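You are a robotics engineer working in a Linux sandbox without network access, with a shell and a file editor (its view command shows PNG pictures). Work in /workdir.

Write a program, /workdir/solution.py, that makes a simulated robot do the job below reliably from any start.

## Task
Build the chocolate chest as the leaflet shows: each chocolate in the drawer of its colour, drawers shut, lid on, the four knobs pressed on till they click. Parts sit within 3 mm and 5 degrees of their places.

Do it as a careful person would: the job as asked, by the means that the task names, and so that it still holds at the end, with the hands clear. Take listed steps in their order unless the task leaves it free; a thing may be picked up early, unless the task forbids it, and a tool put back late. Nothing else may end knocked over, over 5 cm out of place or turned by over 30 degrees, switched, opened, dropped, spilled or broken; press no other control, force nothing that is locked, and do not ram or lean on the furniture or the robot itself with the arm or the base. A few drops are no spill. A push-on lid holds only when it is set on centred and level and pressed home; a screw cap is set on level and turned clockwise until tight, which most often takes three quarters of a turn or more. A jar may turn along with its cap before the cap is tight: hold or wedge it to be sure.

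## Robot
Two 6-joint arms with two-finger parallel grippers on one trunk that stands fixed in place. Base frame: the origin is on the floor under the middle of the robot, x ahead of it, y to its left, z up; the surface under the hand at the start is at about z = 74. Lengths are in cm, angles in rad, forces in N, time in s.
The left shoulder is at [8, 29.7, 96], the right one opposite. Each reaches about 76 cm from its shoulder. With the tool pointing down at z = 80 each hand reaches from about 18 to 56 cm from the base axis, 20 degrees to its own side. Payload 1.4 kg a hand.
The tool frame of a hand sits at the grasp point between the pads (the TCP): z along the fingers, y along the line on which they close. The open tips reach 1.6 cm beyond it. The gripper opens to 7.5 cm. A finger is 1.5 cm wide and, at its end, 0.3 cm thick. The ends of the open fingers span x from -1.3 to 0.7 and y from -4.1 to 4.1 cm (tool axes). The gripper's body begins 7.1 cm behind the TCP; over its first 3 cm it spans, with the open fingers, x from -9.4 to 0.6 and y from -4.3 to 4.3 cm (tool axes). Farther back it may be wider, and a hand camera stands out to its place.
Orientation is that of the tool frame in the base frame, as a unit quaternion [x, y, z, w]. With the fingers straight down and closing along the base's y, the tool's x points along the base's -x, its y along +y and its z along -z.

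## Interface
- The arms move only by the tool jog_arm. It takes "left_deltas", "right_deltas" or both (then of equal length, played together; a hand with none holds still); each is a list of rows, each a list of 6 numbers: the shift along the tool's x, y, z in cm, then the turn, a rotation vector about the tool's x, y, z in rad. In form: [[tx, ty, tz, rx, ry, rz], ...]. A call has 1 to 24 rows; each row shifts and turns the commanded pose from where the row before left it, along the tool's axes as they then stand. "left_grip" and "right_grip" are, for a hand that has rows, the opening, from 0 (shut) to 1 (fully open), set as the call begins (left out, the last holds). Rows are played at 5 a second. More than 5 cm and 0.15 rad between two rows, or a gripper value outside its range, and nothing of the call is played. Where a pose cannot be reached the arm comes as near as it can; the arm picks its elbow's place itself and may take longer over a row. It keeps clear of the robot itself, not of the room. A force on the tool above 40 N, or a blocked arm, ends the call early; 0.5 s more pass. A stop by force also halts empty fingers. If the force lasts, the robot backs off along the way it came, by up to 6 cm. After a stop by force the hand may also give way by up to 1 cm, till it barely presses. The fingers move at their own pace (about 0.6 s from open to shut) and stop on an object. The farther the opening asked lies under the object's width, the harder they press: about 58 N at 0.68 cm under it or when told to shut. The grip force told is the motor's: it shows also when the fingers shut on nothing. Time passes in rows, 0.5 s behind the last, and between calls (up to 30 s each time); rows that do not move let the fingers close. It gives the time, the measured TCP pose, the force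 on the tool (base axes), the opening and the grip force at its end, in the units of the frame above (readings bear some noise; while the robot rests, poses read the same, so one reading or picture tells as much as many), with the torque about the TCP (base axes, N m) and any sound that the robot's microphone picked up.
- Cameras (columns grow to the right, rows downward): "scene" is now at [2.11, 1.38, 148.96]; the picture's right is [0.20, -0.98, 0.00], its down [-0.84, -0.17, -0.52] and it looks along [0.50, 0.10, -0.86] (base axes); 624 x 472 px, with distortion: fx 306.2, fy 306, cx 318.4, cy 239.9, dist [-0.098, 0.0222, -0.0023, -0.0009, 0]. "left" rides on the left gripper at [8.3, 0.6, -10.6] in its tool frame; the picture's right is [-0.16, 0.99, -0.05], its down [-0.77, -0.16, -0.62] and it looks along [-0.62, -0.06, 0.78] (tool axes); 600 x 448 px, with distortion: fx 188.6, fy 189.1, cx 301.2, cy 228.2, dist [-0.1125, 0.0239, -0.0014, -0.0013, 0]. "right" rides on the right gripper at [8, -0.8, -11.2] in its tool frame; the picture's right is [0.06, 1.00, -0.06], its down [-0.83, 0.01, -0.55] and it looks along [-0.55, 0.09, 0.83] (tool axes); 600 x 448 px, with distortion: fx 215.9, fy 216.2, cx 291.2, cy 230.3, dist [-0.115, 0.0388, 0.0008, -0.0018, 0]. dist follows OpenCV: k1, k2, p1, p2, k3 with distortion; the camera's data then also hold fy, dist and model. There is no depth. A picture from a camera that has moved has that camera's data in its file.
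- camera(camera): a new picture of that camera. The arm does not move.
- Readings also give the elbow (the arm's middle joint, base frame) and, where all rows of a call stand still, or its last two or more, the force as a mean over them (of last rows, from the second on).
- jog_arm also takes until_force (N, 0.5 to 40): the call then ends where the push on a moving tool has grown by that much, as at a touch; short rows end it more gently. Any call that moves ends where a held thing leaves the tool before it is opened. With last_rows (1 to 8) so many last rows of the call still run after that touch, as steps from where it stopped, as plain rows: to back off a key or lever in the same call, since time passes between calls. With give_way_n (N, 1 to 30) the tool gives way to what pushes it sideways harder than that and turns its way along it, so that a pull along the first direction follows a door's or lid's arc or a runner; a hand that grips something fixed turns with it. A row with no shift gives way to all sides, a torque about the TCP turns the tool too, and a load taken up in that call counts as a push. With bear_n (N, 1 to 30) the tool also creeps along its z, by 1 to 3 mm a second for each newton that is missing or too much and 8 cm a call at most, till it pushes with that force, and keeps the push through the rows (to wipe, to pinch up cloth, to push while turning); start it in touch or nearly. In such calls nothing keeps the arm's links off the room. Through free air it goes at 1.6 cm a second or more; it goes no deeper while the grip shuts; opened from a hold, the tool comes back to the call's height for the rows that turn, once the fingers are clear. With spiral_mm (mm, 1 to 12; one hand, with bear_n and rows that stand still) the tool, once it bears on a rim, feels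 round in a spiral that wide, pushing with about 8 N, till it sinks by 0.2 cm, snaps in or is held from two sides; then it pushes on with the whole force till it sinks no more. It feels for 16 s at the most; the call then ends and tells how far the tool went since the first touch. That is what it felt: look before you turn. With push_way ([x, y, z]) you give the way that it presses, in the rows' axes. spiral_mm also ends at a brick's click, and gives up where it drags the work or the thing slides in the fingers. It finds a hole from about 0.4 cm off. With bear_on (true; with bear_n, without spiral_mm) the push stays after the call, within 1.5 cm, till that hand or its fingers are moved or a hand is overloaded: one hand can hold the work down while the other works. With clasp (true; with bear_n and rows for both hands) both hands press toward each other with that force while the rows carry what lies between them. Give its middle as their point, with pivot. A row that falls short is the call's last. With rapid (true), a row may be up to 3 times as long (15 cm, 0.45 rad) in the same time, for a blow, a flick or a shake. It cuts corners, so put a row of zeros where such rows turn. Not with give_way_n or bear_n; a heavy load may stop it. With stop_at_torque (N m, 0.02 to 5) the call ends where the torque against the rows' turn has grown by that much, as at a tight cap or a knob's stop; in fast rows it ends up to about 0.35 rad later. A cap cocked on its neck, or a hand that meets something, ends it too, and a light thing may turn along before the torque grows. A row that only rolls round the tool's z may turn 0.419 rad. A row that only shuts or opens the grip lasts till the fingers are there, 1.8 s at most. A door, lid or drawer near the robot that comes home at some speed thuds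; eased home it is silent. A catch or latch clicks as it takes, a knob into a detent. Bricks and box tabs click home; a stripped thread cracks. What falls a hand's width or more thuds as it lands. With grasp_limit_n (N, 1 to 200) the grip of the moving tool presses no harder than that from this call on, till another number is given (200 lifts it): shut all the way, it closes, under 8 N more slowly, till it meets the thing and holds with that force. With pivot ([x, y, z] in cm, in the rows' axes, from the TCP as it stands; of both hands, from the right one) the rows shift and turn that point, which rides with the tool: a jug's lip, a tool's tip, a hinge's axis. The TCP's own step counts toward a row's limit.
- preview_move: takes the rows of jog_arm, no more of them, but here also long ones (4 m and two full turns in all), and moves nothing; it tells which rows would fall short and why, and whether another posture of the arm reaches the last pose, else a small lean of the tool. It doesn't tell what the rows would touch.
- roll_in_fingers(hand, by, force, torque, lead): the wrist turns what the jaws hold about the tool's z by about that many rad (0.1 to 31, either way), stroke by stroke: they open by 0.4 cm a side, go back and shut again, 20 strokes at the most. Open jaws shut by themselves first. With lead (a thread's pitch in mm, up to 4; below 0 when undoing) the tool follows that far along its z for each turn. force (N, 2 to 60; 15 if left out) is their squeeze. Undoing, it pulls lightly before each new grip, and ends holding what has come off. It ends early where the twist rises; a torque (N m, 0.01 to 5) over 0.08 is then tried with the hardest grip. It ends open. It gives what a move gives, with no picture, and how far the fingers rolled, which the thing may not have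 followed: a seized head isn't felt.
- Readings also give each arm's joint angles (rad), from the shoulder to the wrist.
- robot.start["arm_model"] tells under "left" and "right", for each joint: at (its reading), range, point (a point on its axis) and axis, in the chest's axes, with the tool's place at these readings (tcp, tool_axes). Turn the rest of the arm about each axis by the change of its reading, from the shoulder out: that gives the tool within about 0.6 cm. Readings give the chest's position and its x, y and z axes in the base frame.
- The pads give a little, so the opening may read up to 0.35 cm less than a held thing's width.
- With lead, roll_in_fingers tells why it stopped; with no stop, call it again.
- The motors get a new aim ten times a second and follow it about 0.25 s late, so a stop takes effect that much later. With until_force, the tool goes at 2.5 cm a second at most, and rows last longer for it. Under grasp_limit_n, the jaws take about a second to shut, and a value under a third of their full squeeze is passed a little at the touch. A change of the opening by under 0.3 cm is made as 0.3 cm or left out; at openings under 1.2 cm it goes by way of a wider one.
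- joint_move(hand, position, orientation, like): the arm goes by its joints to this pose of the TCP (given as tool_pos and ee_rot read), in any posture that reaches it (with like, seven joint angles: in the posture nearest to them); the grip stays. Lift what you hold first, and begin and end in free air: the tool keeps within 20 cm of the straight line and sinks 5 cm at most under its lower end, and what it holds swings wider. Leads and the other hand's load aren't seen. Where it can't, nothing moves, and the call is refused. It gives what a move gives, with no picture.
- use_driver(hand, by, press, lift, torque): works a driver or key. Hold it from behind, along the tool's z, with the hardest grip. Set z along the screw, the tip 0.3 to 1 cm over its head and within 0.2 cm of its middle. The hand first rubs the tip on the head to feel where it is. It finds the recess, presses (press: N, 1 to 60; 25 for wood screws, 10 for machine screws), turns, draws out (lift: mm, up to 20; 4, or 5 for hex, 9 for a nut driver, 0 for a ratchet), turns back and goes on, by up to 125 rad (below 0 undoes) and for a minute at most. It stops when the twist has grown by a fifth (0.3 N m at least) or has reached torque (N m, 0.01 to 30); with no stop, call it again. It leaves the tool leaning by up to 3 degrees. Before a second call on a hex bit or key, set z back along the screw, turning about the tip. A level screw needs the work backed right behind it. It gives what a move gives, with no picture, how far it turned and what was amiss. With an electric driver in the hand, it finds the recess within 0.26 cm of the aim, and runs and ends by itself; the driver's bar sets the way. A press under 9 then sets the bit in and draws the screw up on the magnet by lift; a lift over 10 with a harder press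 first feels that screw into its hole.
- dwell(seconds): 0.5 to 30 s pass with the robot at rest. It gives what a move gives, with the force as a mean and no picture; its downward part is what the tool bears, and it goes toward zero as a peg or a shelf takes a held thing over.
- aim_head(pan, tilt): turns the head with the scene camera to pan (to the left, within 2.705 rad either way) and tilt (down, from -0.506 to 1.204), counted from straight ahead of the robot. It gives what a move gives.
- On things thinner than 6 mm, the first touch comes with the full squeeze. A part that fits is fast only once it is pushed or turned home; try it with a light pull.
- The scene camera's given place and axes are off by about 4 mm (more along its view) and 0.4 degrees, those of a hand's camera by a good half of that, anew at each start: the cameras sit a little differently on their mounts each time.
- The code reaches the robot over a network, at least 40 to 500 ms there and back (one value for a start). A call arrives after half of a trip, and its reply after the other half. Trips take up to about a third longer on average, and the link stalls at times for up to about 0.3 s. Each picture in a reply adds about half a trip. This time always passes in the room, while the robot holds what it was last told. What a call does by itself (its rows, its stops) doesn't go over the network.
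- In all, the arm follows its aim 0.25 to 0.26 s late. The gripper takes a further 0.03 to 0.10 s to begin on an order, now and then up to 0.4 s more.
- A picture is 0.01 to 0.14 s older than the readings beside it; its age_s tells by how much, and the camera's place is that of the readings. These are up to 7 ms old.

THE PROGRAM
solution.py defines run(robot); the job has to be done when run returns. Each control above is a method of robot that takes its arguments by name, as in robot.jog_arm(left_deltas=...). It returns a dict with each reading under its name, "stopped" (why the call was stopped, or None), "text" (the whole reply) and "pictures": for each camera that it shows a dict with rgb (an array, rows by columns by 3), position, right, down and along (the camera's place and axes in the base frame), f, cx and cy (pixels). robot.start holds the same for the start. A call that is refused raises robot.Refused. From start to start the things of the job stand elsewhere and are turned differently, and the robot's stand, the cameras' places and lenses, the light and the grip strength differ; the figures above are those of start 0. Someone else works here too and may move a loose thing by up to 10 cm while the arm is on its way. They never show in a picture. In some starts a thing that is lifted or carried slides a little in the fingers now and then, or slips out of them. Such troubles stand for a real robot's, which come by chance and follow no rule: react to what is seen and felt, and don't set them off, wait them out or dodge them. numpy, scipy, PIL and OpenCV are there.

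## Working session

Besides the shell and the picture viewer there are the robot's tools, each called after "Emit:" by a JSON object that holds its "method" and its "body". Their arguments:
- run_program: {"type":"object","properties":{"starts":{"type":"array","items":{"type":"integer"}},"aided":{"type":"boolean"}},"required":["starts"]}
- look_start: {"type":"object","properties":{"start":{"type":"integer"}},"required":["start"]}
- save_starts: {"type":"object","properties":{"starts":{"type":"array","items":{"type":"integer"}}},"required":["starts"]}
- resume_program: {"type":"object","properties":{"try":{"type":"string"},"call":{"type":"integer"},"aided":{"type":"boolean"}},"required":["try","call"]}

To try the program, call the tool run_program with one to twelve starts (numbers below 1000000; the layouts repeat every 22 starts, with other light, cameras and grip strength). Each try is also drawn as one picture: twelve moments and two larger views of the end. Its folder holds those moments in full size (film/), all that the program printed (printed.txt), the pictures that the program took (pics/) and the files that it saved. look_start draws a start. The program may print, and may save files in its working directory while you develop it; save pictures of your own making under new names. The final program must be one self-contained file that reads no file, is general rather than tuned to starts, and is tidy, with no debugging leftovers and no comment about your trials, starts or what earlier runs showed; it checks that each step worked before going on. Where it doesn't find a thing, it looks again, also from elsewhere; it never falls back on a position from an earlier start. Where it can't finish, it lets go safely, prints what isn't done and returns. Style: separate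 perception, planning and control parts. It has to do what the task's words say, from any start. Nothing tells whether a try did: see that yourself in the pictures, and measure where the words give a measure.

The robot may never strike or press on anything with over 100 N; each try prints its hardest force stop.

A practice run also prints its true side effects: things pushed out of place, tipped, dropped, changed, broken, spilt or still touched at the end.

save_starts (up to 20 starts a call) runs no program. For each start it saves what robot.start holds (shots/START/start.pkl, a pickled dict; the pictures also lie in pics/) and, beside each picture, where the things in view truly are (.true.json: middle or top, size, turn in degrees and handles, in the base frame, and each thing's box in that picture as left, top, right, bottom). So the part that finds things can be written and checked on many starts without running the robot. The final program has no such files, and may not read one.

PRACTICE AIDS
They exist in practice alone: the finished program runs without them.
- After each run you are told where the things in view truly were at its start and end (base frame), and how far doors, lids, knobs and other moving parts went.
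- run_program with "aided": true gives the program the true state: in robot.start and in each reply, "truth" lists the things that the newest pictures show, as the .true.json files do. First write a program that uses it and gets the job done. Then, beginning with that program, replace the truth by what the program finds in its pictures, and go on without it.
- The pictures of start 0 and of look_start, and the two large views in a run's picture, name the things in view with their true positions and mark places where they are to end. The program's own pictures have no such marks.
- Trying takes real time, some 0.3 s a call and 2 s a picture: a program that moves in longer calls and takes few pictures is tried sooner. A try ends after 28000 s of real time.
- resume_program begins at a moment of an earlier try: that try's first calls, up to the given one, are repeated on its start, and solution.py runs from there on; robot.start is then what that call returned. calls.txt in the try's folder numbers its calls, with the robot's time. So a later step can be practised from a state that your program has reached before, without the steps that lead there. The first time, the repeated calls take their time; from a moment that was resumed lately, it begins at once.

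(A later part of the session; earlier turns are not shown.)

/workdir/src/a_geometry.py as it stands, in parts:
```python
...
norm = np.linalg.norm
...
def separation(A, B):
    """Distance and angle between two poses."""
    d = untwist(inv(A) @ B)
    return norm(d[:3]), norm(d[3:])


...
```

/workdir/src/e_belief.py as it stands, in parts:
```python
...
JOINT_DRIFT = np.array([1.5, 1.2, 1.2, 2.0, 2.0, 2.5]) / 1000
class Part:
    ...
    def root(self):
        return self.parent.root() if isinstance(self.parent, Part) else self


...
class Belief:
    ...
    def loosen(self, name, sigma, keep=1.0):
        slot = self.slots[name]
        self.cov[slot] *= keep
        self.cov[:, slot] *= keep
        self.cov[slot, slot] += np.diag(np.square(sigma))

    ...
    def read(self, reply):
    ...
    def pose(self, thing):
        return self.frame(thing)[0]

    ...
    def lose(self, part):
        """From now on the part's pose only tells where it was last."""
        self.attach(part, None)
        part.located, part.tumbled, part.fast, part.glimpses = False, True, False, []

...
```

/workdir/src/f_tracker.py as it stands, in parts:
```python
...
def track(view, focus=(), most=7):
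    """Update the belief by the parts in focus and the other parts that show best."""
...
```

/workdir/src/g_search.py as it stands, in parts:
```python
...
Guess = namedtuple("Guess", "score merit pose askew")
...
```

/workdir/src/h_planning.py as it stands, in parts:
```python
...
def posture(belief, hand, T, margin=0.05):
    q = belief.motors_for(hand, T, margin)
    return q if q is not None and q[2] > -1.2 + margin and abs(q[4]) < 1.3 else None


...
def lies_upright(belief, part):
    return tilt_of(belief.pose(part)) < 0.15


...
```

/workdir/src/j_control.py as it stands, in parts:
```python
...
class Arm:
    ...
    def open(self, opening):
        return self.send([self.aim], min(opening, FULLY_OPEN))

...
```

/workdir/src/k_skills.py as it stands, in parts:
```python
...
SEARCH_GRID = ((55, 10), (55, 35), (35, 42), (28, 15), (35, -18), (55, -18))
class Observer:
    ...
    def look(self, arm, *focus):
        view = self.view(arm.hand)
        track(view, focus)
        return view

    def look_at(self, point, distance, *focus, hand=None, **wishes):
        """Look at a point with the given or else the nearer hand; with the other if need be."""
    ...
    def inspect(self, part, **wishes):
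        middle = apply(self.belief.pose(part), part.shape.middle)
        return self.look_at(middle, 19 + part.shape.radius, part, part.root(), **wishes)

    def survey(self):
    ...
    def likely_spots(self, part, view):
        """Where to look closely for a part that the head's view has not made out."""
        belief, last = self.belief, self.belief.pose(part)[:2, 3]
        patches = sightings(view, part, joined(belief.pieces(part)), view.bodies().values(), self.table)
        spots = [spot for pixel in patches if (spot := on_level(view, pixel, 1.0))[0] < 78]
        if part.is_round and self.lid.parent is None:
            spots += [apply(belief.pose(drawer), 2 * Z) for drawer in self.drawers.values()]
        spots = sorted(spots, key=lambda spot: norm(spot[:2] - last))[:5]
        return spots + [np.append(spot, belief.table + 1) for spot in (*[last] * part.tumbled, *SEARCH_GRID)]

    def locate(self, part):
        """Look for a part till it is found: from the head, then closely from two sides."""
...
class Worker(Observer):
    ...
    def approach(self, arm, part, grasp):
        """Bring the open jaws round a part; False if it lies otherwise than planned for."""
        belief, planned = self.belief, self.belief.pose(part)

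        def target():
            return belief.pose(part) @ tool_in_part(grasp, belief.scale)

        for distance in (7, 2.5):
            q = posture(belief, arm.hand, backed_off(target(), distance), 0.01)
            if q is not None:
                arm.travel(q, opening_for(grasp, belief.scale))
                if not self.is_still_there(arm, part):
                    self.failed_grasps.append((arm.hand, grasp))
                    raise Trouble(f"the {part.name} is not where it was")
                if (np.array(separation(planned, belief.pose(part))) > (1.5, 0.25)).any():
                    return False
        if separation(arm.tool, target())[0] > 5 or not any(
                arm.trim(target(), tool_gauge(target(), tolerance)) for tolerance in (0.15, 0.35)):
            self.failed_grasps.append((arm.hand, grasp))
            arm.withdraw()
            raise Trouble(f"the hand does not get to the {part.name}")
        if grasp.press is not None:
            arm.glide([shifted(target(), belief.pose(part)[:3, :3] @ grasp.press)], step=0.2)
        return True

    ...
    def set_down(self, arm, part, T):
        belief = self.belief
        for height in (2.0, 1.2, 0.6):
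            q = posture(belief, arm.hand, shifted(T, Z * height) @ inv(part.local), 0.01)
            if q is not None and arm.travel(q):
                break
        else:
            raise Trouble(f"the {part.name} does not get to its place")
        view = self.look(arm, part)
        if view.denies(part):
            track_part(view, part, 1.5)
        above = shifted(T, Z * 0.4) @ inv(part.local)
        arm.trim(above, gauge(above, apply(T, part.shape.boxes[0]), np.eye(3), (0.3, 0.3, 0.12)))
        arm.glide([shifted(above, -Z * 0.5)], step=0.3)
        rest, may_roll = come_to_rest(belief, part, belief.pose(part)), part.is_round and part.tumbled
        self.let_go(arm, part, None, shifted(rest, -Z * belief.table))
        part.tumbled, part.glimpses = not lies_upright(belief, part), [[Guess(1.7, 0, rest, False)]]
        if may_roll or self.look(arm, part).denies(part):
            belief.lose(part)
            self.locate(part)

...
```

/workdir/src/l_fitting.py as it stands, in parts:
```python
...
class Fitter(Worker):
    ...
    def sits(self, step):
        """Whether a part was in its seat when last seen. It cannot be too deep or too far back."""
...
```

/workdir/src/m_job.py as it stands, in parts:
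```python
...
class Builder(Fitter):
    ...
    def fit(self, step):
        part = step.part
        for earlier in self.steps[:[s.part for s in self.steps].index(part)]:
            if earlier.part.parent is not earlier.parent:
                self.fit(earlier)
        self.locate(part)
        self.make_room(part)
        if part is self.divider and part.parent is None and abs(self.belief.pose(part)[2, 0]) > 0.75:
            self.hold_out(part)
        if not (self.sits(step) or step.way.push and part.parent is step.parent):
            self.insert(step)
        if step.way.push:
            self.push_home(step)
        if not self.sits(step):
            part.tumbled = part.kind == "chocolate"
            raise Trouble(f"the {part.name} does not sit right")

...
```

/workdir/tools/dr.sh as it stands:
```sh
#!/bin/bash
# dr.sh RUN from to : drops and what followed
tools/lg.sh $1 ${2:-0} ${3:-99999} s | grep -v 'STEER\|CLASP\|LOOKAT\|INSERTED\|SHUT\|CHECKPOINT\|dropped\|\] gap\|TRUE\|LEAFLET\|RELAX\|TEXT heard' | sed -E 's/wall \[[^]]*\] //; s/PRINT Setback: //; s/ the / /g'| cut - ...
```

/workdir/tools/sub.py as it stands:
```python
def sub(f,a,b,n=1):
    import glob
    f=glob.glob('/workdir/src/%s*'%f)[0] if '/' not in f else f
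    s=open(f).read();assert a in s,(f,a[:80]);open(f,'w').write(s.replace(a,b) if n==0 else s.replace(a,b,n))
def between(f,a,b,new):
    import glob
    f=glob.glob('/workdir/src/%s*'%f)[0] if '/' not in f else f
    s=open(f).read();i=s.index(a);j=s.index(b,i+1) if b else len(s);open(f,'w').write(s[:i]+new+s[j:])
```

```bash
cd /workdir; cat src/f_tracker.py
```

```text
# =============================================================================
# Perception 3: fitting the models to a picture
# =============================================================================

TELLING = np.array([0.3, 0.5, 1, 1, 1, 1, 1, 1, 0.4, 0.6, 0], np.float32)
FACING_SURE = 1.0
HALF_TURN = pose(R=rot_z(math.pi))


class View:
    """One picture, taken while the robot stood as the belief has it."""

    def __init__(self, belief, name, lens, shot):
        self.belief, self.name, self.lens = belief, name, lens
        self.told, self.image = camera_pose(shot), lens.develop(shot["rgb"])
        self.hsv = to_hsv(cv2.GaussianBlur(self.image, (0, 0), 0.7))
        self.cache, self.fits, self.focus = {}, {}, ()

    def camera(self):
        return self.belief.camera(self.name, self.told)

    def colour_map(self, colour, level=0):
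        """Likeness to a colour, halved in size `level` times."""
        if (colour, level) not in self.cache:
            self.cache[colour, level] = (cv2.pyrDown(self.colour_map(colour, level - 1)) if level
                                         else likeness(self.hsv, colour))
        return self.cache[colour, level]

    def bodies(self):
        """All that may show, as {thing: (shape, pose in the camera's frame, scale)}."""
        belief, back = self.belief, inv(self.camera()[0])
        placed = {part: (part.shape, back @ belief.pose(part), belief.scale)
                  for part in belief.located()}
        for hand in HANDS:
            for i, (shape, T, _) in enumerate(belief.robot_bodies(hand)):
                if i == 0 or hand != self.name:
                    placed[(hand, i) if i else hand] = (shape, back @ T, 1)
        return placed

    def stage(self, placed):
        return Stage(self.lens, placed, inv(self.camera()[0]) @ pose(Z * (self.belief.table + MAT)))

    def confirms(self, part):
        return part in self.fits and self.fits[part].good

    def denies(self, part):
        return part in self.fits and not self.fits[part].good and self.fits[part].shown > 0.35


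def may_hide(body, other_body):
    (a, near), (b, far) = ((apply(T, s.middle * k), s.radius * k) for s, T, k in (body, other_body))
    cones = sum(math.asin(r / norm(c)) if r < norm(c) else math.pi for c, r in ((a, near), (b, far)))
    return math.acos(np.clip(unit(a) @ unit(b), -1, 1)) < cones + 0.1


class Fit:
    """Fits one body to a view. `spread` is the covariance of its twist and growth."""

    def __init__(self, view, body, others, spread, search=True):
        self.view, self.body, self.spread = view, body, spread
        self.others = [b for b in others if may_hide(body, b)]
        self.mat = inv(view.camera()[0]) @ pose(Z * (view.belief.table + MAT))
        self.change = np.zeros(7)
        self.good, self.support, self.fill, self.shown, self.surface = False, 0.0, 0.0, 0.0, None
        if not self.trace():
            return
        doubt = self.doubt() * search
        if doubt > 2.0:
            self.lock_on(doubt)
            if not self.trace():
                return
        if doubt > 1.0:
            self.snap(5)
            self.snap(4)
            if not self.trace():
                return
        self.snap(3)
        self.snap(2)
        self.judge()

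    def placed(self):
        shape, T, scale = self.body
        return shape, twist(self.change[:6]) @ T, scale * (1 + self.change[6])

    def trace(self):
        shape, T, _ = self.placed()
        lens = self.view.lens
        self.zoom = lens.f / max(norm(apply(T, shape.middle)), 8.0)
        self.stage = Stage(lens, [self.placed()] + self.others, self.mat)
        self.spacing = np.clip(self.zoom * shape.radius / 20, 1.2, 5.0)
        self.outline = self.stage.outline(0, self.spacing)
        self.traced_at = self.change.copy()
        self.motion = pixel_jacobian(lens, self.outline.points, T[:3, 3])
        self.across = np.einsum("ni,nik->nk", self.outline.normals, self.motion)
        return len(self.across) >= 8

    def doubt(self):
        return math.sqrt(np.mean(np.sum(self.across @ self.spread * self.across, axis=1)))

    def lock_on(self, doubt):
        """A random search, from blurred to sharp, for the pose that puts the colours right."""
        pick = slice(None, None, len(self.across) // 90 + 1)
        o, rng = self.outline, np.random.default_rng(0)
        top = int(np.clip(math.log2(min(doubt, self.zoom * self.body[0].radius / 2)), 1, 4))
        spread, prior = self.spread * 2, np.linalg.pinv(self.spread, hermitian=True)
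        for level in np.round(np.linspace(top, 0, 6)).astype(int):
            values, vectors = np.linalg.eigh(spread)
            trials = self.change + rng.normal(size=(300, 7)) * np.sqrt(abs(values)) @ vectors.T
            pixels = (o.pixels[pick] + np.einsum("nik,mk->mni", self.motion[pick], trials))
            pixels, score = pixels / 2 ** level, 0
            for colour in np.unique([o.before[pick], o.after[pick]]):
                sign = (o.after[pick] == colour) * 1.0 - (o.before[pick] == colour)
                if TELLING[colour] and sign.any():
                    step, at = (o.normals[pick] * sign[:, None])[sign != 0] * 1.2, pixels[:, sign != 0]
                    chart = self.view.colour_map(colour, level)
                    score = score + TELLING[colour] * (sample(chart, at + step)
                                                       - 0.8 * sample(chart, at - step)).sum(axis=1)
            score = score / pixels.shape[1] - 0.002 * np.sum(trials @ prior * trials, axis=1)
            best = trials[np.argsort(-score)[:24]]
            self.change, spread = best[:10].mean(axis=0), np.cov(best.T) + 0.08 * spread

    def snap(self, reach):
        """Pull the outline onto the nearest fitting edges."""
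        moved = SimpleNamespace(**vars(self.outline))
        moved.pixels = moved.pixels + self.motion @ (self.change - self.traced_at)
        offsets, quality = match_edges(self.view.image, moved, reach)
        self.edge = moved
        J, aim = self.across, offsets + self.across @ self.change
        weight = min(1.0, 1.5 / math.sqrt(len(J))) / (0.4 ** 2 + (0.02 * self.zoom) ** 2)
        for width in (reach * 0.7, reach * 0.5, reach * 0.4, reach * 0.4):
            w = weight * quality / (1 + ((aim - J @ self.change) / width) ** 2) ** 2
            self.information, self.pull = J.T * w @ J, J.T * w @ aim
            self.change = self.spread @ np.linalg.solve(
                np.eye(7) + self.information @ self.spread, self.pull)
        self.misses = np.where(quality > 0.25, aim - J @ self.change, np.inf)
        zoom = np.maximum(self.view.lens.f / self.outline.points[:, 2] - 5, self.zoom)
        self.matched = abs(self.misses) < 0.8 + 0.02 * zoom

    def judge(self):
        """Share of the edges found, share of the surface in the right colour, share unhidden."""
        stage, count = self.stage, len(self.body[0].solids)
        low = np.maximum(stage.low[:count].min(axis=0), -200)
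        high = np.minimum(stage.high[:count].max(axis=0), np.add(stage.lens.size, 200))
        pixels = low + (high - low) * (np.mgrid[:18, :18].reshape(2, -1).T + 0.5) / 18
        shown = stage.cast(pixels)[1]
        own = (stage.body[shown] == 0) & lookup(stage.lens.valid, pixels)
        alone = Stage(stage.lens, stage.placed[:1], self.mat).cast(pixels)[1] >= 0
        colours = stage.colours[shown[own]]
        fit = likeness(lookup(self.view.hsv, pixels[own]), colours)
        self.fill = (fit * TELLING[colours]).sum() / max(TELLING[colours].sum(), 1e-6)
        self.fill = min(1.0, self.fill + 0.15 * self.body[0].is_round.all())
        self.shown, self.surface = own.sum() / max(alone.sum(), 1), pixels[own]
        _, cell, crowd = np.unique(self.outline.pixels // self.spacing @ (1, 1j),
                                   return_inverse=True, return_counts=True)
        sure = np.where(self.outline.polarity == 0, 1.0, 0.3) * self.outline.points[:, 2] / crowd[cell]
        self.support = (self.matched * sure).sum() / sure.sum()
        self.good = (self.support > 0.45 and self.fill > 0.5 and self.support + self.fill > 1.2
                     and not (self.body[0].is_round.all() and self.spill() > 0.3))

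    def spill(self):
        """Share of the outline beyond which the body's colour goes on, where bare table should be."""
        edge, table = self.edge, COLOUR["table"]
        outward = (edge.after == table) * 1.0 - (edge.before == table)
        beyond = edge.pixels + edge.normals * outward[:, None] * (3 + 0.4 * self.zoom)
        same = likeness(lookup(self.view.hsv, beyond), self.body[0].colours[0]) > 0.5
        return np.mean(same & (outward != 0))

    def mottle(self):
        """Share of the flat outer faces that is much darker or lighter than the rest of its face."""
        stage, (shape, T, scale) = self.stage, self.placed()
        depth, shown, normals = stage.cast(self.surface)
        points = stage.lens.rays(self.surface) * depth[:, None] - apply(T, shape.middle * scale)
        height = np.sum(points * normals, axis=1)
        faces = np.unique(np.c_[stage.colours[shown], normals, height].round(2), axis=0,
                          return_inverse=True)[1].ravel()
        light = np.log(lookup(self.view.hsv, self.surface)[:, 2] + 10)
        usual = np.array([np.median(light[faces == face]) for face in range(faces.max() + 1)])
        odd = ramp(abs(light - usual[faces]), 0.1, 0.3)
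        return np.mean(odd * (height > 0) * ~shape.is_round[shown])

    @cached_property
    def merit(self):
        """From 0 to 2. Round things look much alike from all sides, so there the bar is higher."""
        if not self.good:
            return 0.0
        if not self.body[0].is_round.all():
            return self.support + self.fill - self.mottle()
        misses = (self.misses - np.median(self.misses[self.matched])) / (0.25 + 0.025 * self.zoom)
        return np.mean(1 / (1 + misses ** 2)) + self.fill

    def surprise(self, spread):
        """How badly the fit goes with a tighter spread (a chi-square)."""
        free = self.change
        bound = spread @ np.linalg.solve(np.eye(7) + self.information @ spread, self.pull)
        return (bound @ (self.pull - self.information @ bound)
                + (free - bound) @ (2 * self.pull - self.information @ (free + bound)))


def relative(view, thing):
    """How a thing's twist in the camera's frame, and its growth, depend on the state."""
    belief, (camera, camera_J) = view.belief, view.camera()
    growth = belief.columns("scale", [[isinstance(thing, Part) / belief.scale]])
    return np.vstack([adjoint(inv(camera)) @ (belief.frame(thing)[1] - camera_J), growth])


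def freedom(part):
    if part.parent in HANDS:
        return ON_PADS + np.array([0, 0.1, 0, 0.1, 0, 0.1]) * (part.kind == "lid")
    if part.parent is None:
        return ON_TABLE
    return ON_RUNNERS if part.kind == "drawer" else ANY_WAY


def check_facing(view, drawer):
    """Weigh which end of a drawer shows the gold peg, and turn the model round if need be."""
    placed = view.bodies()
    _, T, scale = placed[drawer]
    lens, stage = view.lens, view.stage(list(placed.values()))
    for sign, end in ((1, T), (-1, T @ HALF_TURN)):
        peg = apply(end, (PEG[:3, 3] - Y * 0.3) * scale)
        face = apply(end, (PEG[:3, 3] + [(x, -0.02, z) for x in (-1.5, 1.5) for z in (-0.5, 0, 0.5)])
                     * scale)
        points = np.vstack([peg, face])
        size = 0.4 * lens.f / peg[2]
        if (-unit(peg) @ -end[:3, 1] < 0.25 or size < 2.2 or not lens.sees(points).all()
                or (stage.cast(lens.project(points))[0] < points[:, 2] - 0.8).any()):
            continue
        spots = lens.project(peg) + np.mgrid[-5:6, -5:6].T * size / 5
        plain = np.median(sample(view.image, lens.project(face)[None])[0], axis=0)
        basis = np.c_[plain, unit(np.array([1.0, 0.8, 0.35])) * norm(plain)]
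        gold = np.linalg.lstsq(basis, sample(view.image, spots).reshape(-1, 3).T, rcond=None)[0][1]
        gold = gold.reshape(11, 11) / (0.45 if drawer.flavour == "red" else 0.18)
        if gold[::10, ::10].max() < 1:
            drawer.facing += sign * np.clip(2 * gold[2:9, 2:9].max() - 2, -1, 1) * min(size / 3, 2)
    if drawer.facing < 0:
        drawer.local = drawer.local @ HALF_TURN
    drawer.facing = min(abs(drawer.facing), 2.5)


def track_part(view, part, slack):
    """Fit a part that may have shifted by about `slack`, and update the belief.

    What it carries is fitted along with it, as far as that is not in focus itself.
    """
    belief, J, placed = view.belief, relative(view, part), view.bodies()
    movers = {part} if view.confirms(part.root()) else {part, part.root()}
    spread = J @ belief.cov @ J.T
    loose = np.hstack([J[:, belief.slots[m]] * freedom(m) * slack for m in movers])
    body = joined(belief.pieces(part, view.focus)), *placed[part][1:]
    others = [placed[thing] for thing in placed if thing not in belief.family(part, view.focus)]
    fit = Fit(view, body, others, spread * 1.5 + loose @ loose.T, slack > 0)
    if fit.good:
        if fit.surprise(spread) > 16:
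            for mover in movers:
                belief.loosen(mover, freedom(mover) * max(slack, 0.2))
        belief.update(J, fit.information, fit.pull)
        if part.kind == "drawer" and part.root() is part:
            check_facing(view, part)
    view.fits[part] = fit
    return fit.good


def track_fingers(view):
    """The hand's own fingers tell how its camera sits on the bracket."""
    belief, J, placed = view.belief, relative(view, view.name), view.bodies()
    fit = Fit(view, placed.pop(view.name), list(placed.values()), J @ belief.cov @ J.T)
    if fit.good:
        belief.update(J, fit.information * 0.3, fit.pull * 0.3)
    view.fits[view.name] = fit


def track(view, focus=(), most=7):
    """Update the belief by the parts in focus and the other parts that show best."""
    belief, placed = view.belief, view.bodies()
    view.focus, sizes = focus, {}
    for part in belief.located():
        shape, T, scale = placed[part]
        points = apply(T, shape.skin[::len(shape.skin) // 40 + 1] * scale)
        share = view.lens.sees(points).mean()
        edge_on = part.kind == "divider" and part.parent == view.name and abs(part.local[1, 0]) > 0.7
        if shape.traced.any() and not edge_on and share > (0.1 if part in focus else 0.5):
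            sizes[part] = share * shape.radius / norm(points.mean(axis=0))
    for rank, part in enumerate(sorted(sizes, key=lambda p: (p.root() is not p, -sizes[p]))):
        if part in focus:
            if not track_part(view, part, 0.08) and view.fits[part].shown > 0.2:
                track_part(view, part, 0.7)
        elif rank < most and part.root() is part:
            track_part(view, part, 0.04)
```

```bash
cd /workdir; cat src/j_control.py
```

```text
# =============================================================================
# Control: soft joints with friction, steered by their readings and by sight
# =============================================================================

FRICTION = np.array([4, 1, 6, 6, 6, 5]) / 1000
SHOULDER_FRICTION_BY_LOAD = 0.0014
STOP_SCATTER = np.array([1.0, 1.5, 2.0, 2.0, 2.2, 2.0]) / 1000
RUN_UP = np.array([0, 12, -13, 14, 12, 12]) / 1000
STIFFNESS = np.array([80, 80, 80, 10, 10, 10]) * 100
JOINT_SETS = np.array(list(itertools.product((0.0, 1.0), repeat=6)))


class Trouble(Exception):
    """A step did not work out; it may be tried again."""


class Link:
    """The robot's controls, with an ear for clicks and for word that an arm touches something."""

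    def __init__(self, robot):
        self.robot, self.clicks, self.leaning = robot, 0, False

    def call(self, control, **arguments):
        try:
            reply = getattr(self.robot, control)(**arguments)
        except self.robot.Refused as refusal:
            raise Trouble(f"{control} is refused: {refusal}") from refusal
        self.clicks += any(line.startswith("heard") and ("snap" in line or "click" in line)
                           for line in reply["text"].splitlines())
        self.leaning = "leant on" in reply["text"]
        return reply


def gauge(tool, points, axes, tolerance):
    """The matrix that turns a shift and turn of the tool into errors of points that it carries.

    The errors are taken along `axes`, in units of `tolerance` (for all, by axis or by point).
    """
    return np.vstack([np.c_[axes.T, -axes.T @ skew(point - tool[:3, 3])] / allowed[:, None]
                      for point, allowed in zip(points, np.broadcast_to(tolerance, points.shape))]
                     + [np.eye(6)[3:] / 0.06])


def tool_gauge(tool, tolerance):
    return gauge(tool, apply(tool, [(0, -2, 1), (0, 2, 1), (-1, 0, -1)]), np.eye(3), tolerance)


def play(aims, **options):
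    """Play motor aims, given for one arm or both, as rows; False if the robot stopped early."""
    link, belief = next((arm.link, arm.belief) for arm in aims)
    reply = link.call("jog_arm", **{arm.hand + "_deltas": arm.rows(aims[arm]) for arm in aims}, **options)
    belief.read(reply)
    for arm in aims:
        arm.aim = arm.q if reply["stopped"] else aims[arm][-1]
        pressed = abs(arm.aim - arm.q) > 0.003
        belief.arms[arm.hand].play[pressed] = np.sign(arm.aim - arm.q)[pressed]
    if reply["stopped"]:
        for arm in aims:
            arm.restate()
        for part in (arm.holding() for arm in aims):
            if part and "left the tool" in reply["stopped"]:
                belief.lose(part)
                raise Trouble(f"the {part.name} has slipped out")
    return not reply["stopped"]


def clasp(rest, forces):
    """Let arms push with given forces, without leaving their `rest` postures."""
    goals = {arm: q + jacobian(arm.hand, q)[:3].T @ forces[arm] / STIFFNESS for arm, q in rest.items()}
    count = max(len(arm.steps(arm.aim, goal, 0.8)) for arm, goal in goals.items())
    return play({arm: [*np.linspace(arm.aim, goal, min(count, 22) + 1)[1:], goal]
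                 for arm, goal in goals.items()})


class Arm:
    """One arm. It keeps the commanded pose, and learns how far each joint stops short of it."""

    def __init__(self, link, belief, hand):
        self.link, self.belief, self.hand = link, belief, hand
        self.aim, self.grasp = self.q, None
        self.bias, self.friction, self.way = np.zeros(6), FRICTION.copy(), np.zeros(6)
        self.restate()

    @property
    def q(self):
        return self.belief.arms[self.hand].q

    @property
    def gap(self):
        return self.belief.arms[self.hand].gap

    @property
    def tool(self):
        return self.belief.pose(self.hand)

    def holding(self):
        return next((part for part in self.belief.parts if part.parent == self.hand), None)

    def restate(self):
        """Set the commanded pose outright, so that program and robot agree on it."""
        T = forward(self.hand, np.clip(self.aim, JOINT_LOW + 0.01, JOINT_HIGH - 0.01))
        with suppress(Trouble):
            self.belief.read(self.link.call(
                "joint_move", hand=self.hand, position=T[:3, 3].tolist(),
                orientation=Rotation.from_matrix(T[:3, :3]).as_quat().tolist()))

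    def relax(self):
        """Drop what is left of the last command, and with it any push."""
        if self.send(self.steps(self.aim, self.q, 3.0)):
            self.restate()

    def rows(self, aims):
        poses = [forward(self.hand, q) for q in [self.aim, *aims]]
        return [untwist(inv(a) @ b).tolist() for a, b in zip(poses, poses[1:])]

    def send(self, aims, opening=None, **options):
        if opening is not None:
            options[self.hand + "_grip"] = float(np.clip(opening / FULLY_OPEN, 0, 1))
        return all(play({self: aims[first:first + 24]}, **options) for first in range(0, len(aims), 24))

    def steps(self, start, goal, step):
        """Even steps of the joints, each within `step` cm and the turn that a row allows."""
        for count in itertools.count(int(abs(goal - start).max() / 0.14) + 1):
            aims = np.linspace(start, goal, count + 1)
            poses = [forward(self.hand, q) for q in aims]
            if (np.array([separation(a, b) for a, b in zip(poses, poses[1:])]) < (step, 0.13)).all():
                return list(aims[1:])

    def sweep(self, postures, opening=None, step=3.2):
        """Pass through postures; if the robot stops on the way, go on more slowly."""
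        for number, posture_ in enumerate(postures, 1):
            for slower in (1, 2, 3):
                aims = self.steps(self.aim, posture_, step / slower)
                if number == len(postures):
                    aims[-1:] = [posture_ + ([self.aim, *aims][-2] - posture_) * k for k in (0.3, 0, 0)]
                if self.send(aims, opening):
                    break
            else:
                return False
        return self.arrived()

    def arrived(self):
        """The robot holds back from its own body without a word; the readings tell."""
        there = abs(self.aim - self.q).max() < 0.06 and not self.link.leaning
        if not there:
            self.relax()
        return there

    def travel(self, q, opening=None):
        if abs(q - self.q).max() > 0.3:
            self.restate()
        held = [part for part in self.belief.located() if part.root().parent == self.hand]
        back = inv(self.tool)
        room = Room(self.belief, self.hand, dict.fromkeys(held))
        load = [(part.shape, back @ self.belief.pose(part)) for part in held]
        return self.sweep(room.route(self.q, q, max(self.gap, opening or 0), load), opening)

    def shut(self, squeeze, opening):
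        return self.send([self.aim], opening, grasp_limit_n=squeeze)

    def open(self, opening):
        return self.send([self.aim], min(opening, FULLY_OPEN))

    def motors(self, T):
        """Motor angles that truly bring the tool to T, with all known errors taken out."""
        q = self.belief.motors_for(self.hand, T, -0.02)
        if q is None:
            return None
        return q + self.belief[self.hand, "offset"] - self.belief.joint_error(self.hand, q)

    def lead(self, way):
        """How far the aim of each joint must be ahead of it to move it that way."""
        load = abs(gravity_torques(self.hand, self.q)) * np.eye(6)[1]
        return self.bias + way * (self.friction + SHOULDER_FRICTION_BY_LOAD * load)

    def follow(self, moves, **options):
        """Turn the joints by each row of `moves` in turn, leading them by friction and play."""
        belief, taken_up = self.belief, self.belief.arms[self.hand].play
        way, furthest, aims = np.zeros(6), np.zeros(6), []
        for move in moves:
            turning = abs(move - furthest) > np.where(way == 0, 1e-5, 0.002)
            way = np.where(turning, np.sign(move - furthest), way)
            furthest = np.where((move - furthest) * way > 0, move, furthest)
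            slack = -belief[self.hand, "play"] * (way - taken_up) * abs(way)
            aims += self.steps(aims[-1] if aims else self.aim, self.q + move + slack + self.lead(way), 4.5)
        self.way = way
        return self.send(aims + aims[-1:], **options)

    def glide(self, poses, step=0.6, care=None, **options):
        """Move the tool along straight lines.

        `care` is a gauge of the errors that matter. Joints whose move would add more scatter
        than it removes error stay where they are.
        """
        path = [U for a, b in zip([self.tool, *poses], poses) for U in straight(a, b, step, 0.1)]
        targets = [self.motors(T) for T in [self.tool, *path]]
        if any(q is None for q in targets):
            return False
        moves = np.array(targets[1:]) - targets[0]
        active, wanted = self.choose_joints(moves, care)
        moves += np.outer(np.linspace(0, 1, len(moves) + 1)[1:], wanted - moves[-1])
        return self.follow(moves * active, **options)

    def withdraw(self, way=None):
        for distance in (3, 2):
            if self.glide([backed_off(self.tool, distance, way)], step=1.0):
                break

    def lift(self, up):
        """Raise the hand; if its load sticks, pull harder by aiming higher."""
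        start = self.tool
        for height in (2.5, 3.5, 4.5, 6.0):
            goals = [shifted(start, up * height * share) for share in (1, 0.7, 0.4, 0)]
            self.glide([next((T for T in goals if self.motors(T) is not None), start)])
            if (self.tool[:3, 3] - start[:3, 3]) @ up > 1.0:
                break

    def nudge(self, T, care):
        """A small move. Most joints would stick and then jump, so they take a run-up."""
        start, goal = self.motors(self.tool), self.motors(T)
        if start is None or goal is None:
            return False
        active, wanted = self.choose_joints(np.array([goal - start]), care)
        return self.follow([wanted - RUN_UP * active * k for k in (1, 1, 0.5, 0)])

    def choose_joints(self, moves, care):
        J = (tool_gauge(self.tool, 0.1) if care is None else care) @ jacobian(
            self.hand, self.q + moves[-1] + self.belief[self.hand, "offset"])
        needed, choices = abs(moves).max(axis=0) > 0.02, []
        for active in JOINT_SETS[(JOINT_SETS >= needed).all(axis=1)]:
            wanted = moves[-1] * active
            wanted += np.linalg.solve((J * active).T @ (J * active) + np.eye(6) * 300,
                                      (J * active).T @ J @ (moves[-1] - wanted))
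            miss = np.sum((J @ (wanted - moves[-1])) ** 2) + np.sum((J * active * STOP_SCATTER) ** 2)
            choices.append((miss + 1e3 * (not active.any()), active, wanted))
        return min(choices, key=lambda choice: choice[0])[1:]

    def learn_friction(self, start):
        """After a move through free air: see how far the joints have stopped short."""
        error = (self.aim - self.q - self.lead(self.way)).clip(-0.012, 0.012) * abs(self.way)
        error *= (abs(self.q - start) > 0.0012) | (error * self.way > 0) | (RUN_UP != 0)
        self.bias = (self.bias + 0.4 * error).clip(-0.015, 0.015)
        self.friction = (self.friction + 0.15 * error * self.way).clip(FRICTION - 0.004, 0.015)

    def miss(self, T, care):
        """The largest error by a gauge, between the tool and T."""
        tool = self.tool
        return abs(care @ np.r_[T[:3, 3] - tool[:3, 3], rot_log(T[:3, :3] @ tool[:3, :3].T)]).max()

    def trim(self, T, care, tries=4):
        """Correct by the readings till the tool is at T, as the gauge has it."""
        for _ in range(tries):
            start, near = self.q, separation(self.tool, T)[0] < 0.8
            if self.miss(T, care) < 1 or not (
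                    (self.nudge(T, care) if near else self.glide([T], 1.0)) and self.arrived()):
                break
            self.learn_friction(start)
        return self.miss(T, care) < 1
```

```bash
cd /workdir; sed -n '/^def spot_in_drawer/,/^def read_leaflet/p' src/g_search.py | head -75; grep -n "def lose" -A12 src/e_belief.py; grep -n "def loosen" -A8 src/e_belief.py; sed -n '1,75p' src/e_belief.py
```

```text
def spot_in_drawer(view, part, drawer):
    """Where in an open drawer a patch like a small part stands out; None if nowhere."""
    placed, lens = view.bodies(), view.lens
    placed.pop(part, None)
    spots = np.mgrid[-2.2:2.3:0.2, -2.8:2.9:0.2, 1.7:2].reshape(3, -1).T
    points = apply(placed[drawer][1], spots * view.belief.scale)
    depth = view.stage(list(placed.values())).cast(lens.project(points))[0]
    seen = lens.sees(points) & (depth > points[:, 2])
    hsv = lookup(view.hsv, lens.project(points[seen]))
    vivid, choices = likeness(hsv, part.colour) * vividness(hsv), [(0.14, None)]
    for spot in spots[::3]:
        apart = norm(spots[seen] - spot, axis=1) / part.shape.high[0]
        patch, rest = vivid[apart < 0.7], vivid[apart > 1.25]
        if len(patch) > 25 * part.shape.high[0] ** 2 and len(rest) > 120:
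            choices.append((patch.mean() - np.percentile(rest, 80), spot))
    return max(choices, key=lambda choice: choice[0])[1]


def find_in_drawers(view, part):
    """Whether a small part is seen to have fallen into a drawer."""
    for drawer in view.belief.located():
        if part.is_round and drawer.kind == "drawer" and view.confirms(drawer.root()):
            spot = spot_in_drawer(view, part, drawer)
            if spot is not None:
                view.belief.put(part, drawer, pose(spot - part.shape.middle), ANY_WAY * 0.3)
                return True
    return False


# Where each bay's colour is printed, in cm to the right and up: the drawer in its panel, in that
# panel's list of parts, and its chocolate in the next panel's list.
LEAFLET_MARKS = ([(0, 0), (6.2, 5.4), (16.6, 5.4)], [(2.2, -1.0), (3.4, 5.4), (13.8, 5.4)],
                 [(-10.7, -7.6), (-4.1, -3.7), (6.3, -3.8)], [(-8.5, -8.5), (-6.9, -3.7), (3.5, -3.8)])


def read_leaflet(view):
207:    def lose(self, part):
208-        """From now on the part's pose only tells where it was last."""
209-        self.attach(part, None)
210-        part.located, part.tumbled, part.fast, part.glimpses = False, True, False, []
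211-
212-    def attach(self, part, parent):
213-        """Let the part ride on another parent from now on, without moving it."""
214-        (T, J), (carrier, carrier_J) = self.frame(part), self.frame(parent)
215-        change = np.eye(len(self.mean))
216-        change[self.slots[part]] = adjoint(inv(pose(T[:3, 3], carrier[:3, :3]))) @ (J - carrier_J)
217-        self.cov = change @ self.cov @ change.T
218-        part.parent, part.local = parent, inv(carrier) @ T
85:    def loosen(self, name, sigma, keep=1.0):
86-        slot = self.slots[name]
87-        self.cov[slot] *= keep
88-        self.cov[:, slot] *= keep
89-        self.cov[slot, slot] += np.diag(np.square(sigma))
90-
91-    def update(self, J, information, pull):
92-        """Take in a measurement of J @ change, given as information matrix and vector."""
93-        cross = self.cov @ J.T


# =============================================================================
# Perception 2: one Kalman filter over the parts' poses and the robot's own errors
# =============================================================================

ON_TABLE = np.array([1, 1, 0, 0, 0, 0.2])
ANY_WAY = np.array([1, 1, 1, 0.2, 0.2, 0.2])
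ON_RUNNERS = np.array([0.3, 1, 0.1, 0.03, 0.02, 0.08])
ON_PADS = np.array([1, 0.05, 1, 0.01, 0.25, 0.01])
HEAD_DOUBT = np.array([0.35, 0.35, 0.5, 0.006, 0.006, 0.006])
JOINT_PLAY = 0.0034
JOINT_DRIFT = np.array([1.5, 1.2, 1.2, 2.0, 2.0, 2.5]) / 1000


class Part:
    """A thing on the table (parent None), in a hand (parent is its name) or on another part.

    `tumbled`: it may lie on any face. `fast`: it has clicked on. `haunt`: a seat (parent, pose)
    in which to look for it first if it is lost. `glimpses`: how it seemed to lie in the last views.
    """

    def __init__(self, kind, flavour=None):
        self.kind, self.flavour = kind, flavour
        self.name = f"{flavour} {kind}" if flavour else kind
        self.shape = shape_of(kind, flavour)
        self.colour = COLOUR[flavour or MAIN_COLOUR.get(kind, "gold")]
        self.is_round = kind in ("chocolate", "knob")
        self.parent, self.local = None, np.eye(4)
        self.located, self.facing = False, 0.0
        self.tumbled, self.fast, self.haunt, self.glimpses = False, False, None, []

    def root(self):
        return self.parent.root() if isinstance(self.parent, Part) else self


def nudged(T, d):
    """T shifted and turned about its own origin, along the axes that it is given in."""
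    return pose(T[:3, 3] + d[:3], rot_exp(d[3:]) @ T[:3, :3])


class Belief:
    def __init__(self, start):
        self.mean, self.cov, self.slots = np.zeros(0), np.zeros((0, 0)), {}
        self.parts, self.walls, self.arms, self.mounts = [], [], {}, {}
        self.declare("scale", [0.05], [0.98])
        self.declare("table", [0.8], [TABLE_HEIGHT])
        self.declare("scene", HEAD_DOUBT)
        for hand in HANDS:
            self.declare((hand, "offset"), [0.015] * 3 + [0.05] * 3)
            self.declare((hand, "play"), [0.001] * 6, [-JOINT_PLAY] + [-0.0007] * 5)
            self.declare((hand, "sag"), [0.0015] * 3 + [0.003] * 3)
            self.declare((hand, "drift"), JOINT_DRIFT)
            self.declare((hand, "base"), [1.2] * 3 + [0.006, 0.012, 0], [0, 0, 0, 0, -0.01, 0])
            self.declare((hand, "mount"), [0.18] * 3 + [0.004] * 3)
        self.read(start)
        for hand in HANDS:
            told = forward(hand, self.arms[hand].q)
            self.mounts[hand] = inv(told) @ camera_pose(start["pictures"][hand])
            T, J = self.frame(hand)
            self.update((adjoint(pose(-T[:3, 3])) @ J)[:3], np.eye(3) / 0.7 ** 2,
                        (told[:3, 3] - T[:3, 3]) / 0.7 ** 2)

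    def declare(self, name, sigma, mean=None):
        size, extra = len(self.mean), len(sigma)
        self.slots[name] = slice(size, size + extra)
        self.mean = np.append(self.mean, np.zeros(extra) if mean is None else mean)
        self.cov = np.pad(self.cov, (0, extra))
        self.loosen(name, sigma)

    def __getitem__(self, name):
        return self.mean[self.slots[name]]

    @property
    def scale(self):
```

```bash
cd /workdir; cat > /tmp/e.py <<'EOF'
exec(open('/workdir/tools/sub.py').read())
sub('k_','''        view = self.view(arm.hand)
        track(view, focus)
        return view
''','''        """Take a picture with a hand. If nothing is where it should be, the hand itself is off."""
        view = self.view(arm.hand)
        track(view, focus)
        loose = [part for part in view.fits if part.parent is None]
        if sum(map(view.denies, loose)) > 1 and not any(map(view.confirms, loose)):
            self.belief.loosen((arm.hand, "drift"), JOINT_DRIFT * 8)
            track(view, focus)
        return view
''')
sub('k_','''        return self.look_at(middle, 19 + part.shape.radius, part, part.root(), **wishes)
''','''        return self.look_at(middle, 19 + part.shape.radius, part, part.parent, part.root(), **wishes)
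''')
sub('k_','''        spots = sorted(spots, key=lambda spot: norm(spot[:2] - last))[:5]
        return spots + [np.append(spot, belief.table + 1) for spot in (*[last] * part.tumbled, *SEARCH_GRID)]
''','''        spots += [np.append(last, belief.table + 1)] * part.tumbled
        spots = sorted(spots, key=lambda spot: norm(spot[:2] - last) or 8)[:6]
        return spots + [np.append(spot, belief.table + 1) for spot in SEARCH_GRID]
''')
sub('k_','''                if (np.array(separation(planned, belief.pose(part))) > (1.5, 0.25)).any():
                    return False
''','''                if ((np.array(separation(planned, belief.pose(part))) > (1.5, 0.25)).any()
                        or posture(belief, arm.hand, target(), 0.01) is None):
                    return False
''')
sub('k_','''        part.tumbled, part.glimpses = not lies_upright(belief, part), [[Guess(1.7, 0, rest, False)]]
''','''        part.tumbled, part.haunt = not lies_upright(belief, part), None
        part.glimpses = [[Guess(1.7, 0, rest, False)]]
''')
sub('m_','''        if not self.sits(step):
            part.tumbled = part.kind == "chocolate"
''','''        if part.kind == "chocolate" and not self.sits(step):
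            self.belief.lose(part)
            self.locate(part)
        if not self.sits(step):
            part.tumbled = part.kind == "chocolate"
''')
EOF
python3 /tmp/e.py; sed -n '/def read/,/def pose/p' src/e_belief.py | head -30; python3 tools/dr.py 046_start53 | cut -c1-170 | sed -n '1,60p'
```

```text
    def read(self, reply):
        for hand in HANDS:
            q = read_joints(hand, reply)
            last = self.arms.get(hand, SimpleNamespace(q=q, play=np.zeros(6)))
            self.arms[hand] = SimpleNamespace(
                q=q, gap=reply[hand + "_finger_gap"],
                play=np.clip(last.play + (q - last.q) / JOINT_PLAY, -1, 1))
            travel = abs(q - last.q).max()
            keep = math.exp(-travel / 0.2 - 0.08 * (travel > 0.002))
            self[hand, "drift"][:] *= keep
            self.loosen((hand, "drift"), JOINT_DRIFT * math.sqrt(1 - keep ** 2), keep)

    @staticmethod
    def joint_terms(hand, q, play):
        load = gravity_torques(hand, q)
        sag = np.concatenate([load[:3] - [0, 7, 6], np.tanh(load[3:] / 0.1)])
        return {"offset": 1, "drift": 1, "play": play, "sag": sag}

    def joint_error(self, hand, q, play=0):
        return sum(self[hand, name] * k for name, k in self.joint_terms(hand, q, play).items())

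    def base_error(self, hand):
        return nudged(pose(ARM_BASE[hand]), self[hand, "base"]) @ pose(-ARM_BASE[hand])

    def tool_at(self, hand, q):
        """Where the tool truly is when the motors stand at q, leaving out the small errors."""
        return self.base_error(hand) @ forward(hand, q + self[hand, "offset"])

    def motors_for(self, hand, T, margin=0.0):
        """The reverse of tool_at; None if the pose is out of reach."""

 | 135:STOP stopped in row 7 (left hand): held thing left tool; commanded pose is  | 136:divider has slipped out. | 166:divider has not stayed in its seat. | 175:F 1.57 [
```

```bash
cd /workdir; python3 tools/dr.py 046_start53 | cut -c1-1500; grep -n "STEER\|TRUE\|PICK\|PLAN" runs/046_start53/log.txt | cut -c1-160 | head -20; tail -30 runs/046_start53/printed.txt | cut -c1-200; ls runs/046_start53 runs/046_start53/film | head -40
```

```text
 | 135:STOP stopped in row 7 (left hand): held thing left tool; commanded pose is  | 136:divider has slipped out. | 166:divider has not stayed in its seat. | 175:F 1.57 [43.4 0.7 0.8] -135 up [-1 0 0] T(0.7 45 102) " | 187:there is no way to grasp divider. | 194:F 1.82 [38.8 -6.1 0.8] 56 up [-1 0 0] T(0.6 45 90) | 197:F 1.38 [34 -7 6.3] 55 up [0.8 0.6 0.2] T(8.7 45 90) | 207:there is no way to grasp divider. | 215:F 1.8 [38.8 -6.1 0.8] 56 up [-1 0 0] T(0.6 45 90) | 218:F False T(8 45 90) " " " | 233:F 1.73 [40.5 -3.5 0.8] -124 up [-1 0 0] T(0.8 45 90) | 238:F False T(0.8 42 90) | 248:there is no way to grasp divider. | 248:PRINT too many setbacks in one step
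15:[45 76s] PICK lid right round [0.   0.   2.15] 0 0 at [46.9 -7.   0. ] 95 up [0. 0. 1.]
29:[68 110s] PICK carcass left wall [ 6.31 -1.2   7.9 ] 15 0 at [24.6 37.9  0. ] -24 up [0. 0. 1.]
44:[89 139s] PICK divider left faces [0.  0.  2.7] 30 0 at [44.9 59.2  0.7] 11 up [0. 0. 1.]
62:[119 186s] STEER divider [-0.3  4.1] True [ 0.1  0.5 -0.2] [-0.4  0.5 -0.7] F [ 1. -0.  0.]
65:[121 188s] STEER divider [-0.3  2.9] True [0.2 1.  0.6] [-0.2  0.9  0.5] F [ 0. -0.  1.]
68:[123 190s] STEER divider [0.2 1.5] True [ 0.5 -2.  -0.8] [ 0.6 -2.  -0.3] F [ 1. -1.  0.]
73:[127 193s] STEER divider [0.35 0.05] False [ 0.4 -3.6  2.9] [ 0.3 -3.5  4. ] F [-2.  1.  3.]
Setback: the divider has slipped out.
Setback: the divider has not stayed in its seat.
Setback: there is no way to grasp the divider.
Setback: there is no way to grasp the divider.
Setback: there is no way to grasp the divider.
too many setbacks in one step
cpu 135 calls 251
runs/046_start53:
calls.txt
film
film.png
log.txt
ov
pics
printed.txt
solution.py

runs/046_start53/film:
00_0s.png
01_21s.png
02_58s.png
03_82s.png
04_121s.png
05_155s.png
06_220s.png
07_261s.png
08_324s.png
09_376s.png
10_520s.png
11_551s.png
```

```bash
cd /workdir; sed -n '66,100p' runs/046_start53/log.txt | cut -c1-210; sed -n '123,137p' runs/046_start53/calls.txt | cut -c1-200
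```

```text
[122 190s]   glide l True left [ 0.9 -0.1 -0.5  0.4  0.4 -0.4] aim-q [  1  -2  11 -15   1   2] way [ 0  0  1 -1  0  1] dq [-4 -1  3 -9  9 -4] q2 0.13
[123 190s] look l [-0.1 -0.5 -0.4  0.1 -0.1  0.1] 3 | divider unseen | carcass 1 0.94 0.96 0.85 [-0.  0.  0. -0. -0.  0.]
[123 190s] STEER divider [0.2 1.5] True [ 0.5 -2.  -0.8] [ 0.6 -2.  -0.3] F [ 1. -1.  0.]
[124 192s]   glide l True left [ 1.1  0.1 -4.2  0.4  1.1 -0.3] aim-q [  2  27   0 -31  -1  -7] way [ 0  1  0 -1  0 -1] dq [ -3   5  12 -37   7  -1] q2 0.13
[125 192s] look l [-0.   0.2 -0.2 -0.  -0.   0. ] 3 | divider unseen | carcass 1 0.92 0.96 0.81 [-0.  0.  0. -0. -0.  0.]
[126 193s]   glide l True left [ 0.8 -0.1 -4.5  0.4  1.1 -0.1] aim-q [  2  28   0 -32   1  -4] way [ 0  1  0 -1  0 -1] dq [ -2   6  12 -38   8   1] q2 0.13
[127 193s] look l [ 0.  -0.  -0.1  0.   0.  -0. ] 3 | divider unseen | carcass 1 0.94 0.95 0.81 [-0.  0.  0. -0. -0.  0.]
[127 193s] STEER divider [0.35 0.05] False [ 0.4 -3.6  2.9] [ 0.3 -3.5  4. ] F [-2.  1.  3.]
[128 198s]   glide l True left [-0.   0.7 -1.9 -0.3 -0.4 -0.3] aim-q [  0 -10  -1  -2   5   2] way [ 0 -1  1 -1  1  0] dq [  0  11 -10   6  -7  -5] q2 0.32
[129 198s] look l [ 0.7 -0.3 -0.3  0.1  0.1  0.1] 3 | divider unseen | carcass 1 0.86 0.95 0.82 [ 0.  0.  0. -0. -0.  0.]
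[132 203s] look r [ 0.2  0.  -0.   0.1 -0.  -0. ] 6 | divider 1 0.96 0.95 0.84 [-0.  -1.1  0.2 -1.8  0.   0. ] | carcass 1 0.92 0.94 0.96 [ 0.   0.1  0.  -0.  -0.   0. ]
[135 211s] STOP stopped in row 7 (left hand): the held thing left the tool; the commanded pose is now the measured one
[136 212s] PRINT Setback: the divider has slipped out.
[142 222s] SURVEY missing ['divider'] wall [ 0.19 -0.98 -0.   66.83] off []
[142 222s] LOOKAT [42. -2. 76.]
[146 229s] look r [ 0.8  0.4 -0.  -0.1 -0.   0. ] 7 | divider 1 0.57 0.78 0.80 [-1.2 -0.2  1.2 -0.2 -0.9 -0.3] | carcass 1 0.94 0.96 0.93 [ 0.1 -0.   0.  -0.  -0.   0. ]
[154 246s]   glide l nudge left [ 2.4  0.5  1.2  0.6  0.7 -0.5] aim-q [-1  8  0 -2  6  7] way [0 1 0 0 1 1] dq [ -6  -8   7 -12  14  -3] q2 0.71
[155 248s]   glide l True left [-1.   0.5  0.7  0.6 -0.1 -0.2] aim-q [-5  8 -6  8  1 -5] way [-1  1 -1  1  0 -1] dq [-5 -3  4  0 16  2] q2 0.65
[156 250s]   glide l True left [-0.6 -0.  -0.6  0.7 -0.1  0.2] aim-q [ -2 -16   9   6   2  -7] way [ 0 -1  1  1  0 -1] dq [-5  4  0 -2 16  7] q2 0.73
[161 255s] look l [-0.4  0.3 -0.2  0.  -0.  -0.1] 4 | divider 0 0.04 0.96 0.41 [0. 0. 0. 0. 0. 0.] | carcass 1 0.70 0.83 0.84 [ 0. -0.  0. -0. -0.  0.]
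[161 255s] LOOKAT [42. -2. 76.]
[166 261s] look l [-0.5  0.   0.5 -0.   0.2 -0. ] 7 | divider 0 0.33 0.52 1.00 [0. 0. 0. 0. 0. 0.] | carcass 1 0.87 0.83 0.96 [ 0.1  0.1  0.  -0.  -0.   0.1]
[166 261s] PRINT Setback: the divider has not stayed in its seat.
[170 270s] SURVEY missing ['divider'] wall [ 0.19 -0.98 -0.   66.83] off []
[171 270s] SURVEY missing ['divider'] wall [ 0.19 -0.98 -0.   66.83] off []
[171 270s] LOOKAT [42. -1. 74.]
[175 279s] look r [ 0.3  0.4 -0.4 -0.1 -0.1 -0.1] 7
[175 279s] FIND divider True 1.57 [43.4  0.7  0.8] -135 up [-1.  0.  0.] -100:1.96 1s true (0.7, 45.0, 102)
[175 279s] LOOKAT [42. -1. 74.]
[178 284s] look r [-0.1  0.6  0.1 -0.1 -0.1 -0. ] 7 | divider 1 0.75 0.94 0.83 [ 0.   0.1 -0.1  0.2  0.  -0. ]
[178 284s] FIND divider True 1.45 [43.4  0.7  0.8] -135 up [-1.  0.  0.] askew:2.19 001:1.94 -100:1.68 10s true (0.7, 45.0, 102)
[185 311s] look l [ 0.9 -0.2  0.4  0.   0.1  0.1] 3 | divider 1 0.98 0.84 1.00 [  0.   12.8  44.4 -11.3   0.    0. ]
[186 315s]   glide l True left [-0.7 -1.5 -1.6  0.2  0.2 -0.1] aim-q [  6 -13   9 -18  -4  -5] way [ 1 -1  1 -1 -1 -1] dq [  0   9   0 -10   4  -2] q2 0.70
[187 317s]   glide l True left [-2.2 -0.4 -0.6 -0.  -0.9  0.1] aim-q [  2 -14  -1  11   0  -8] way [ 0 -1  0  1  0 -1] dq [ 0  6 -9 19  1  0] q2 0.70
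[187 317s] PRINT Setback: there is no way to grasp the divider.
123 190.1 s camera
124 191.9 s jog_arm
125 192.0 s camera
126 193.4 s jog_arm
127 193.5 s camera
128 197.5 s jog_arm
129 197.6 s camera
130 198.7 s joint_move
131 203.1 s jog_arm
132 203.3 s camera
133 204.3 s joint_move
134 208.8 s jog_arm
135 211.1 s jog_arm
136 211.9 s joint_move
137 212.7 s joint_move
```

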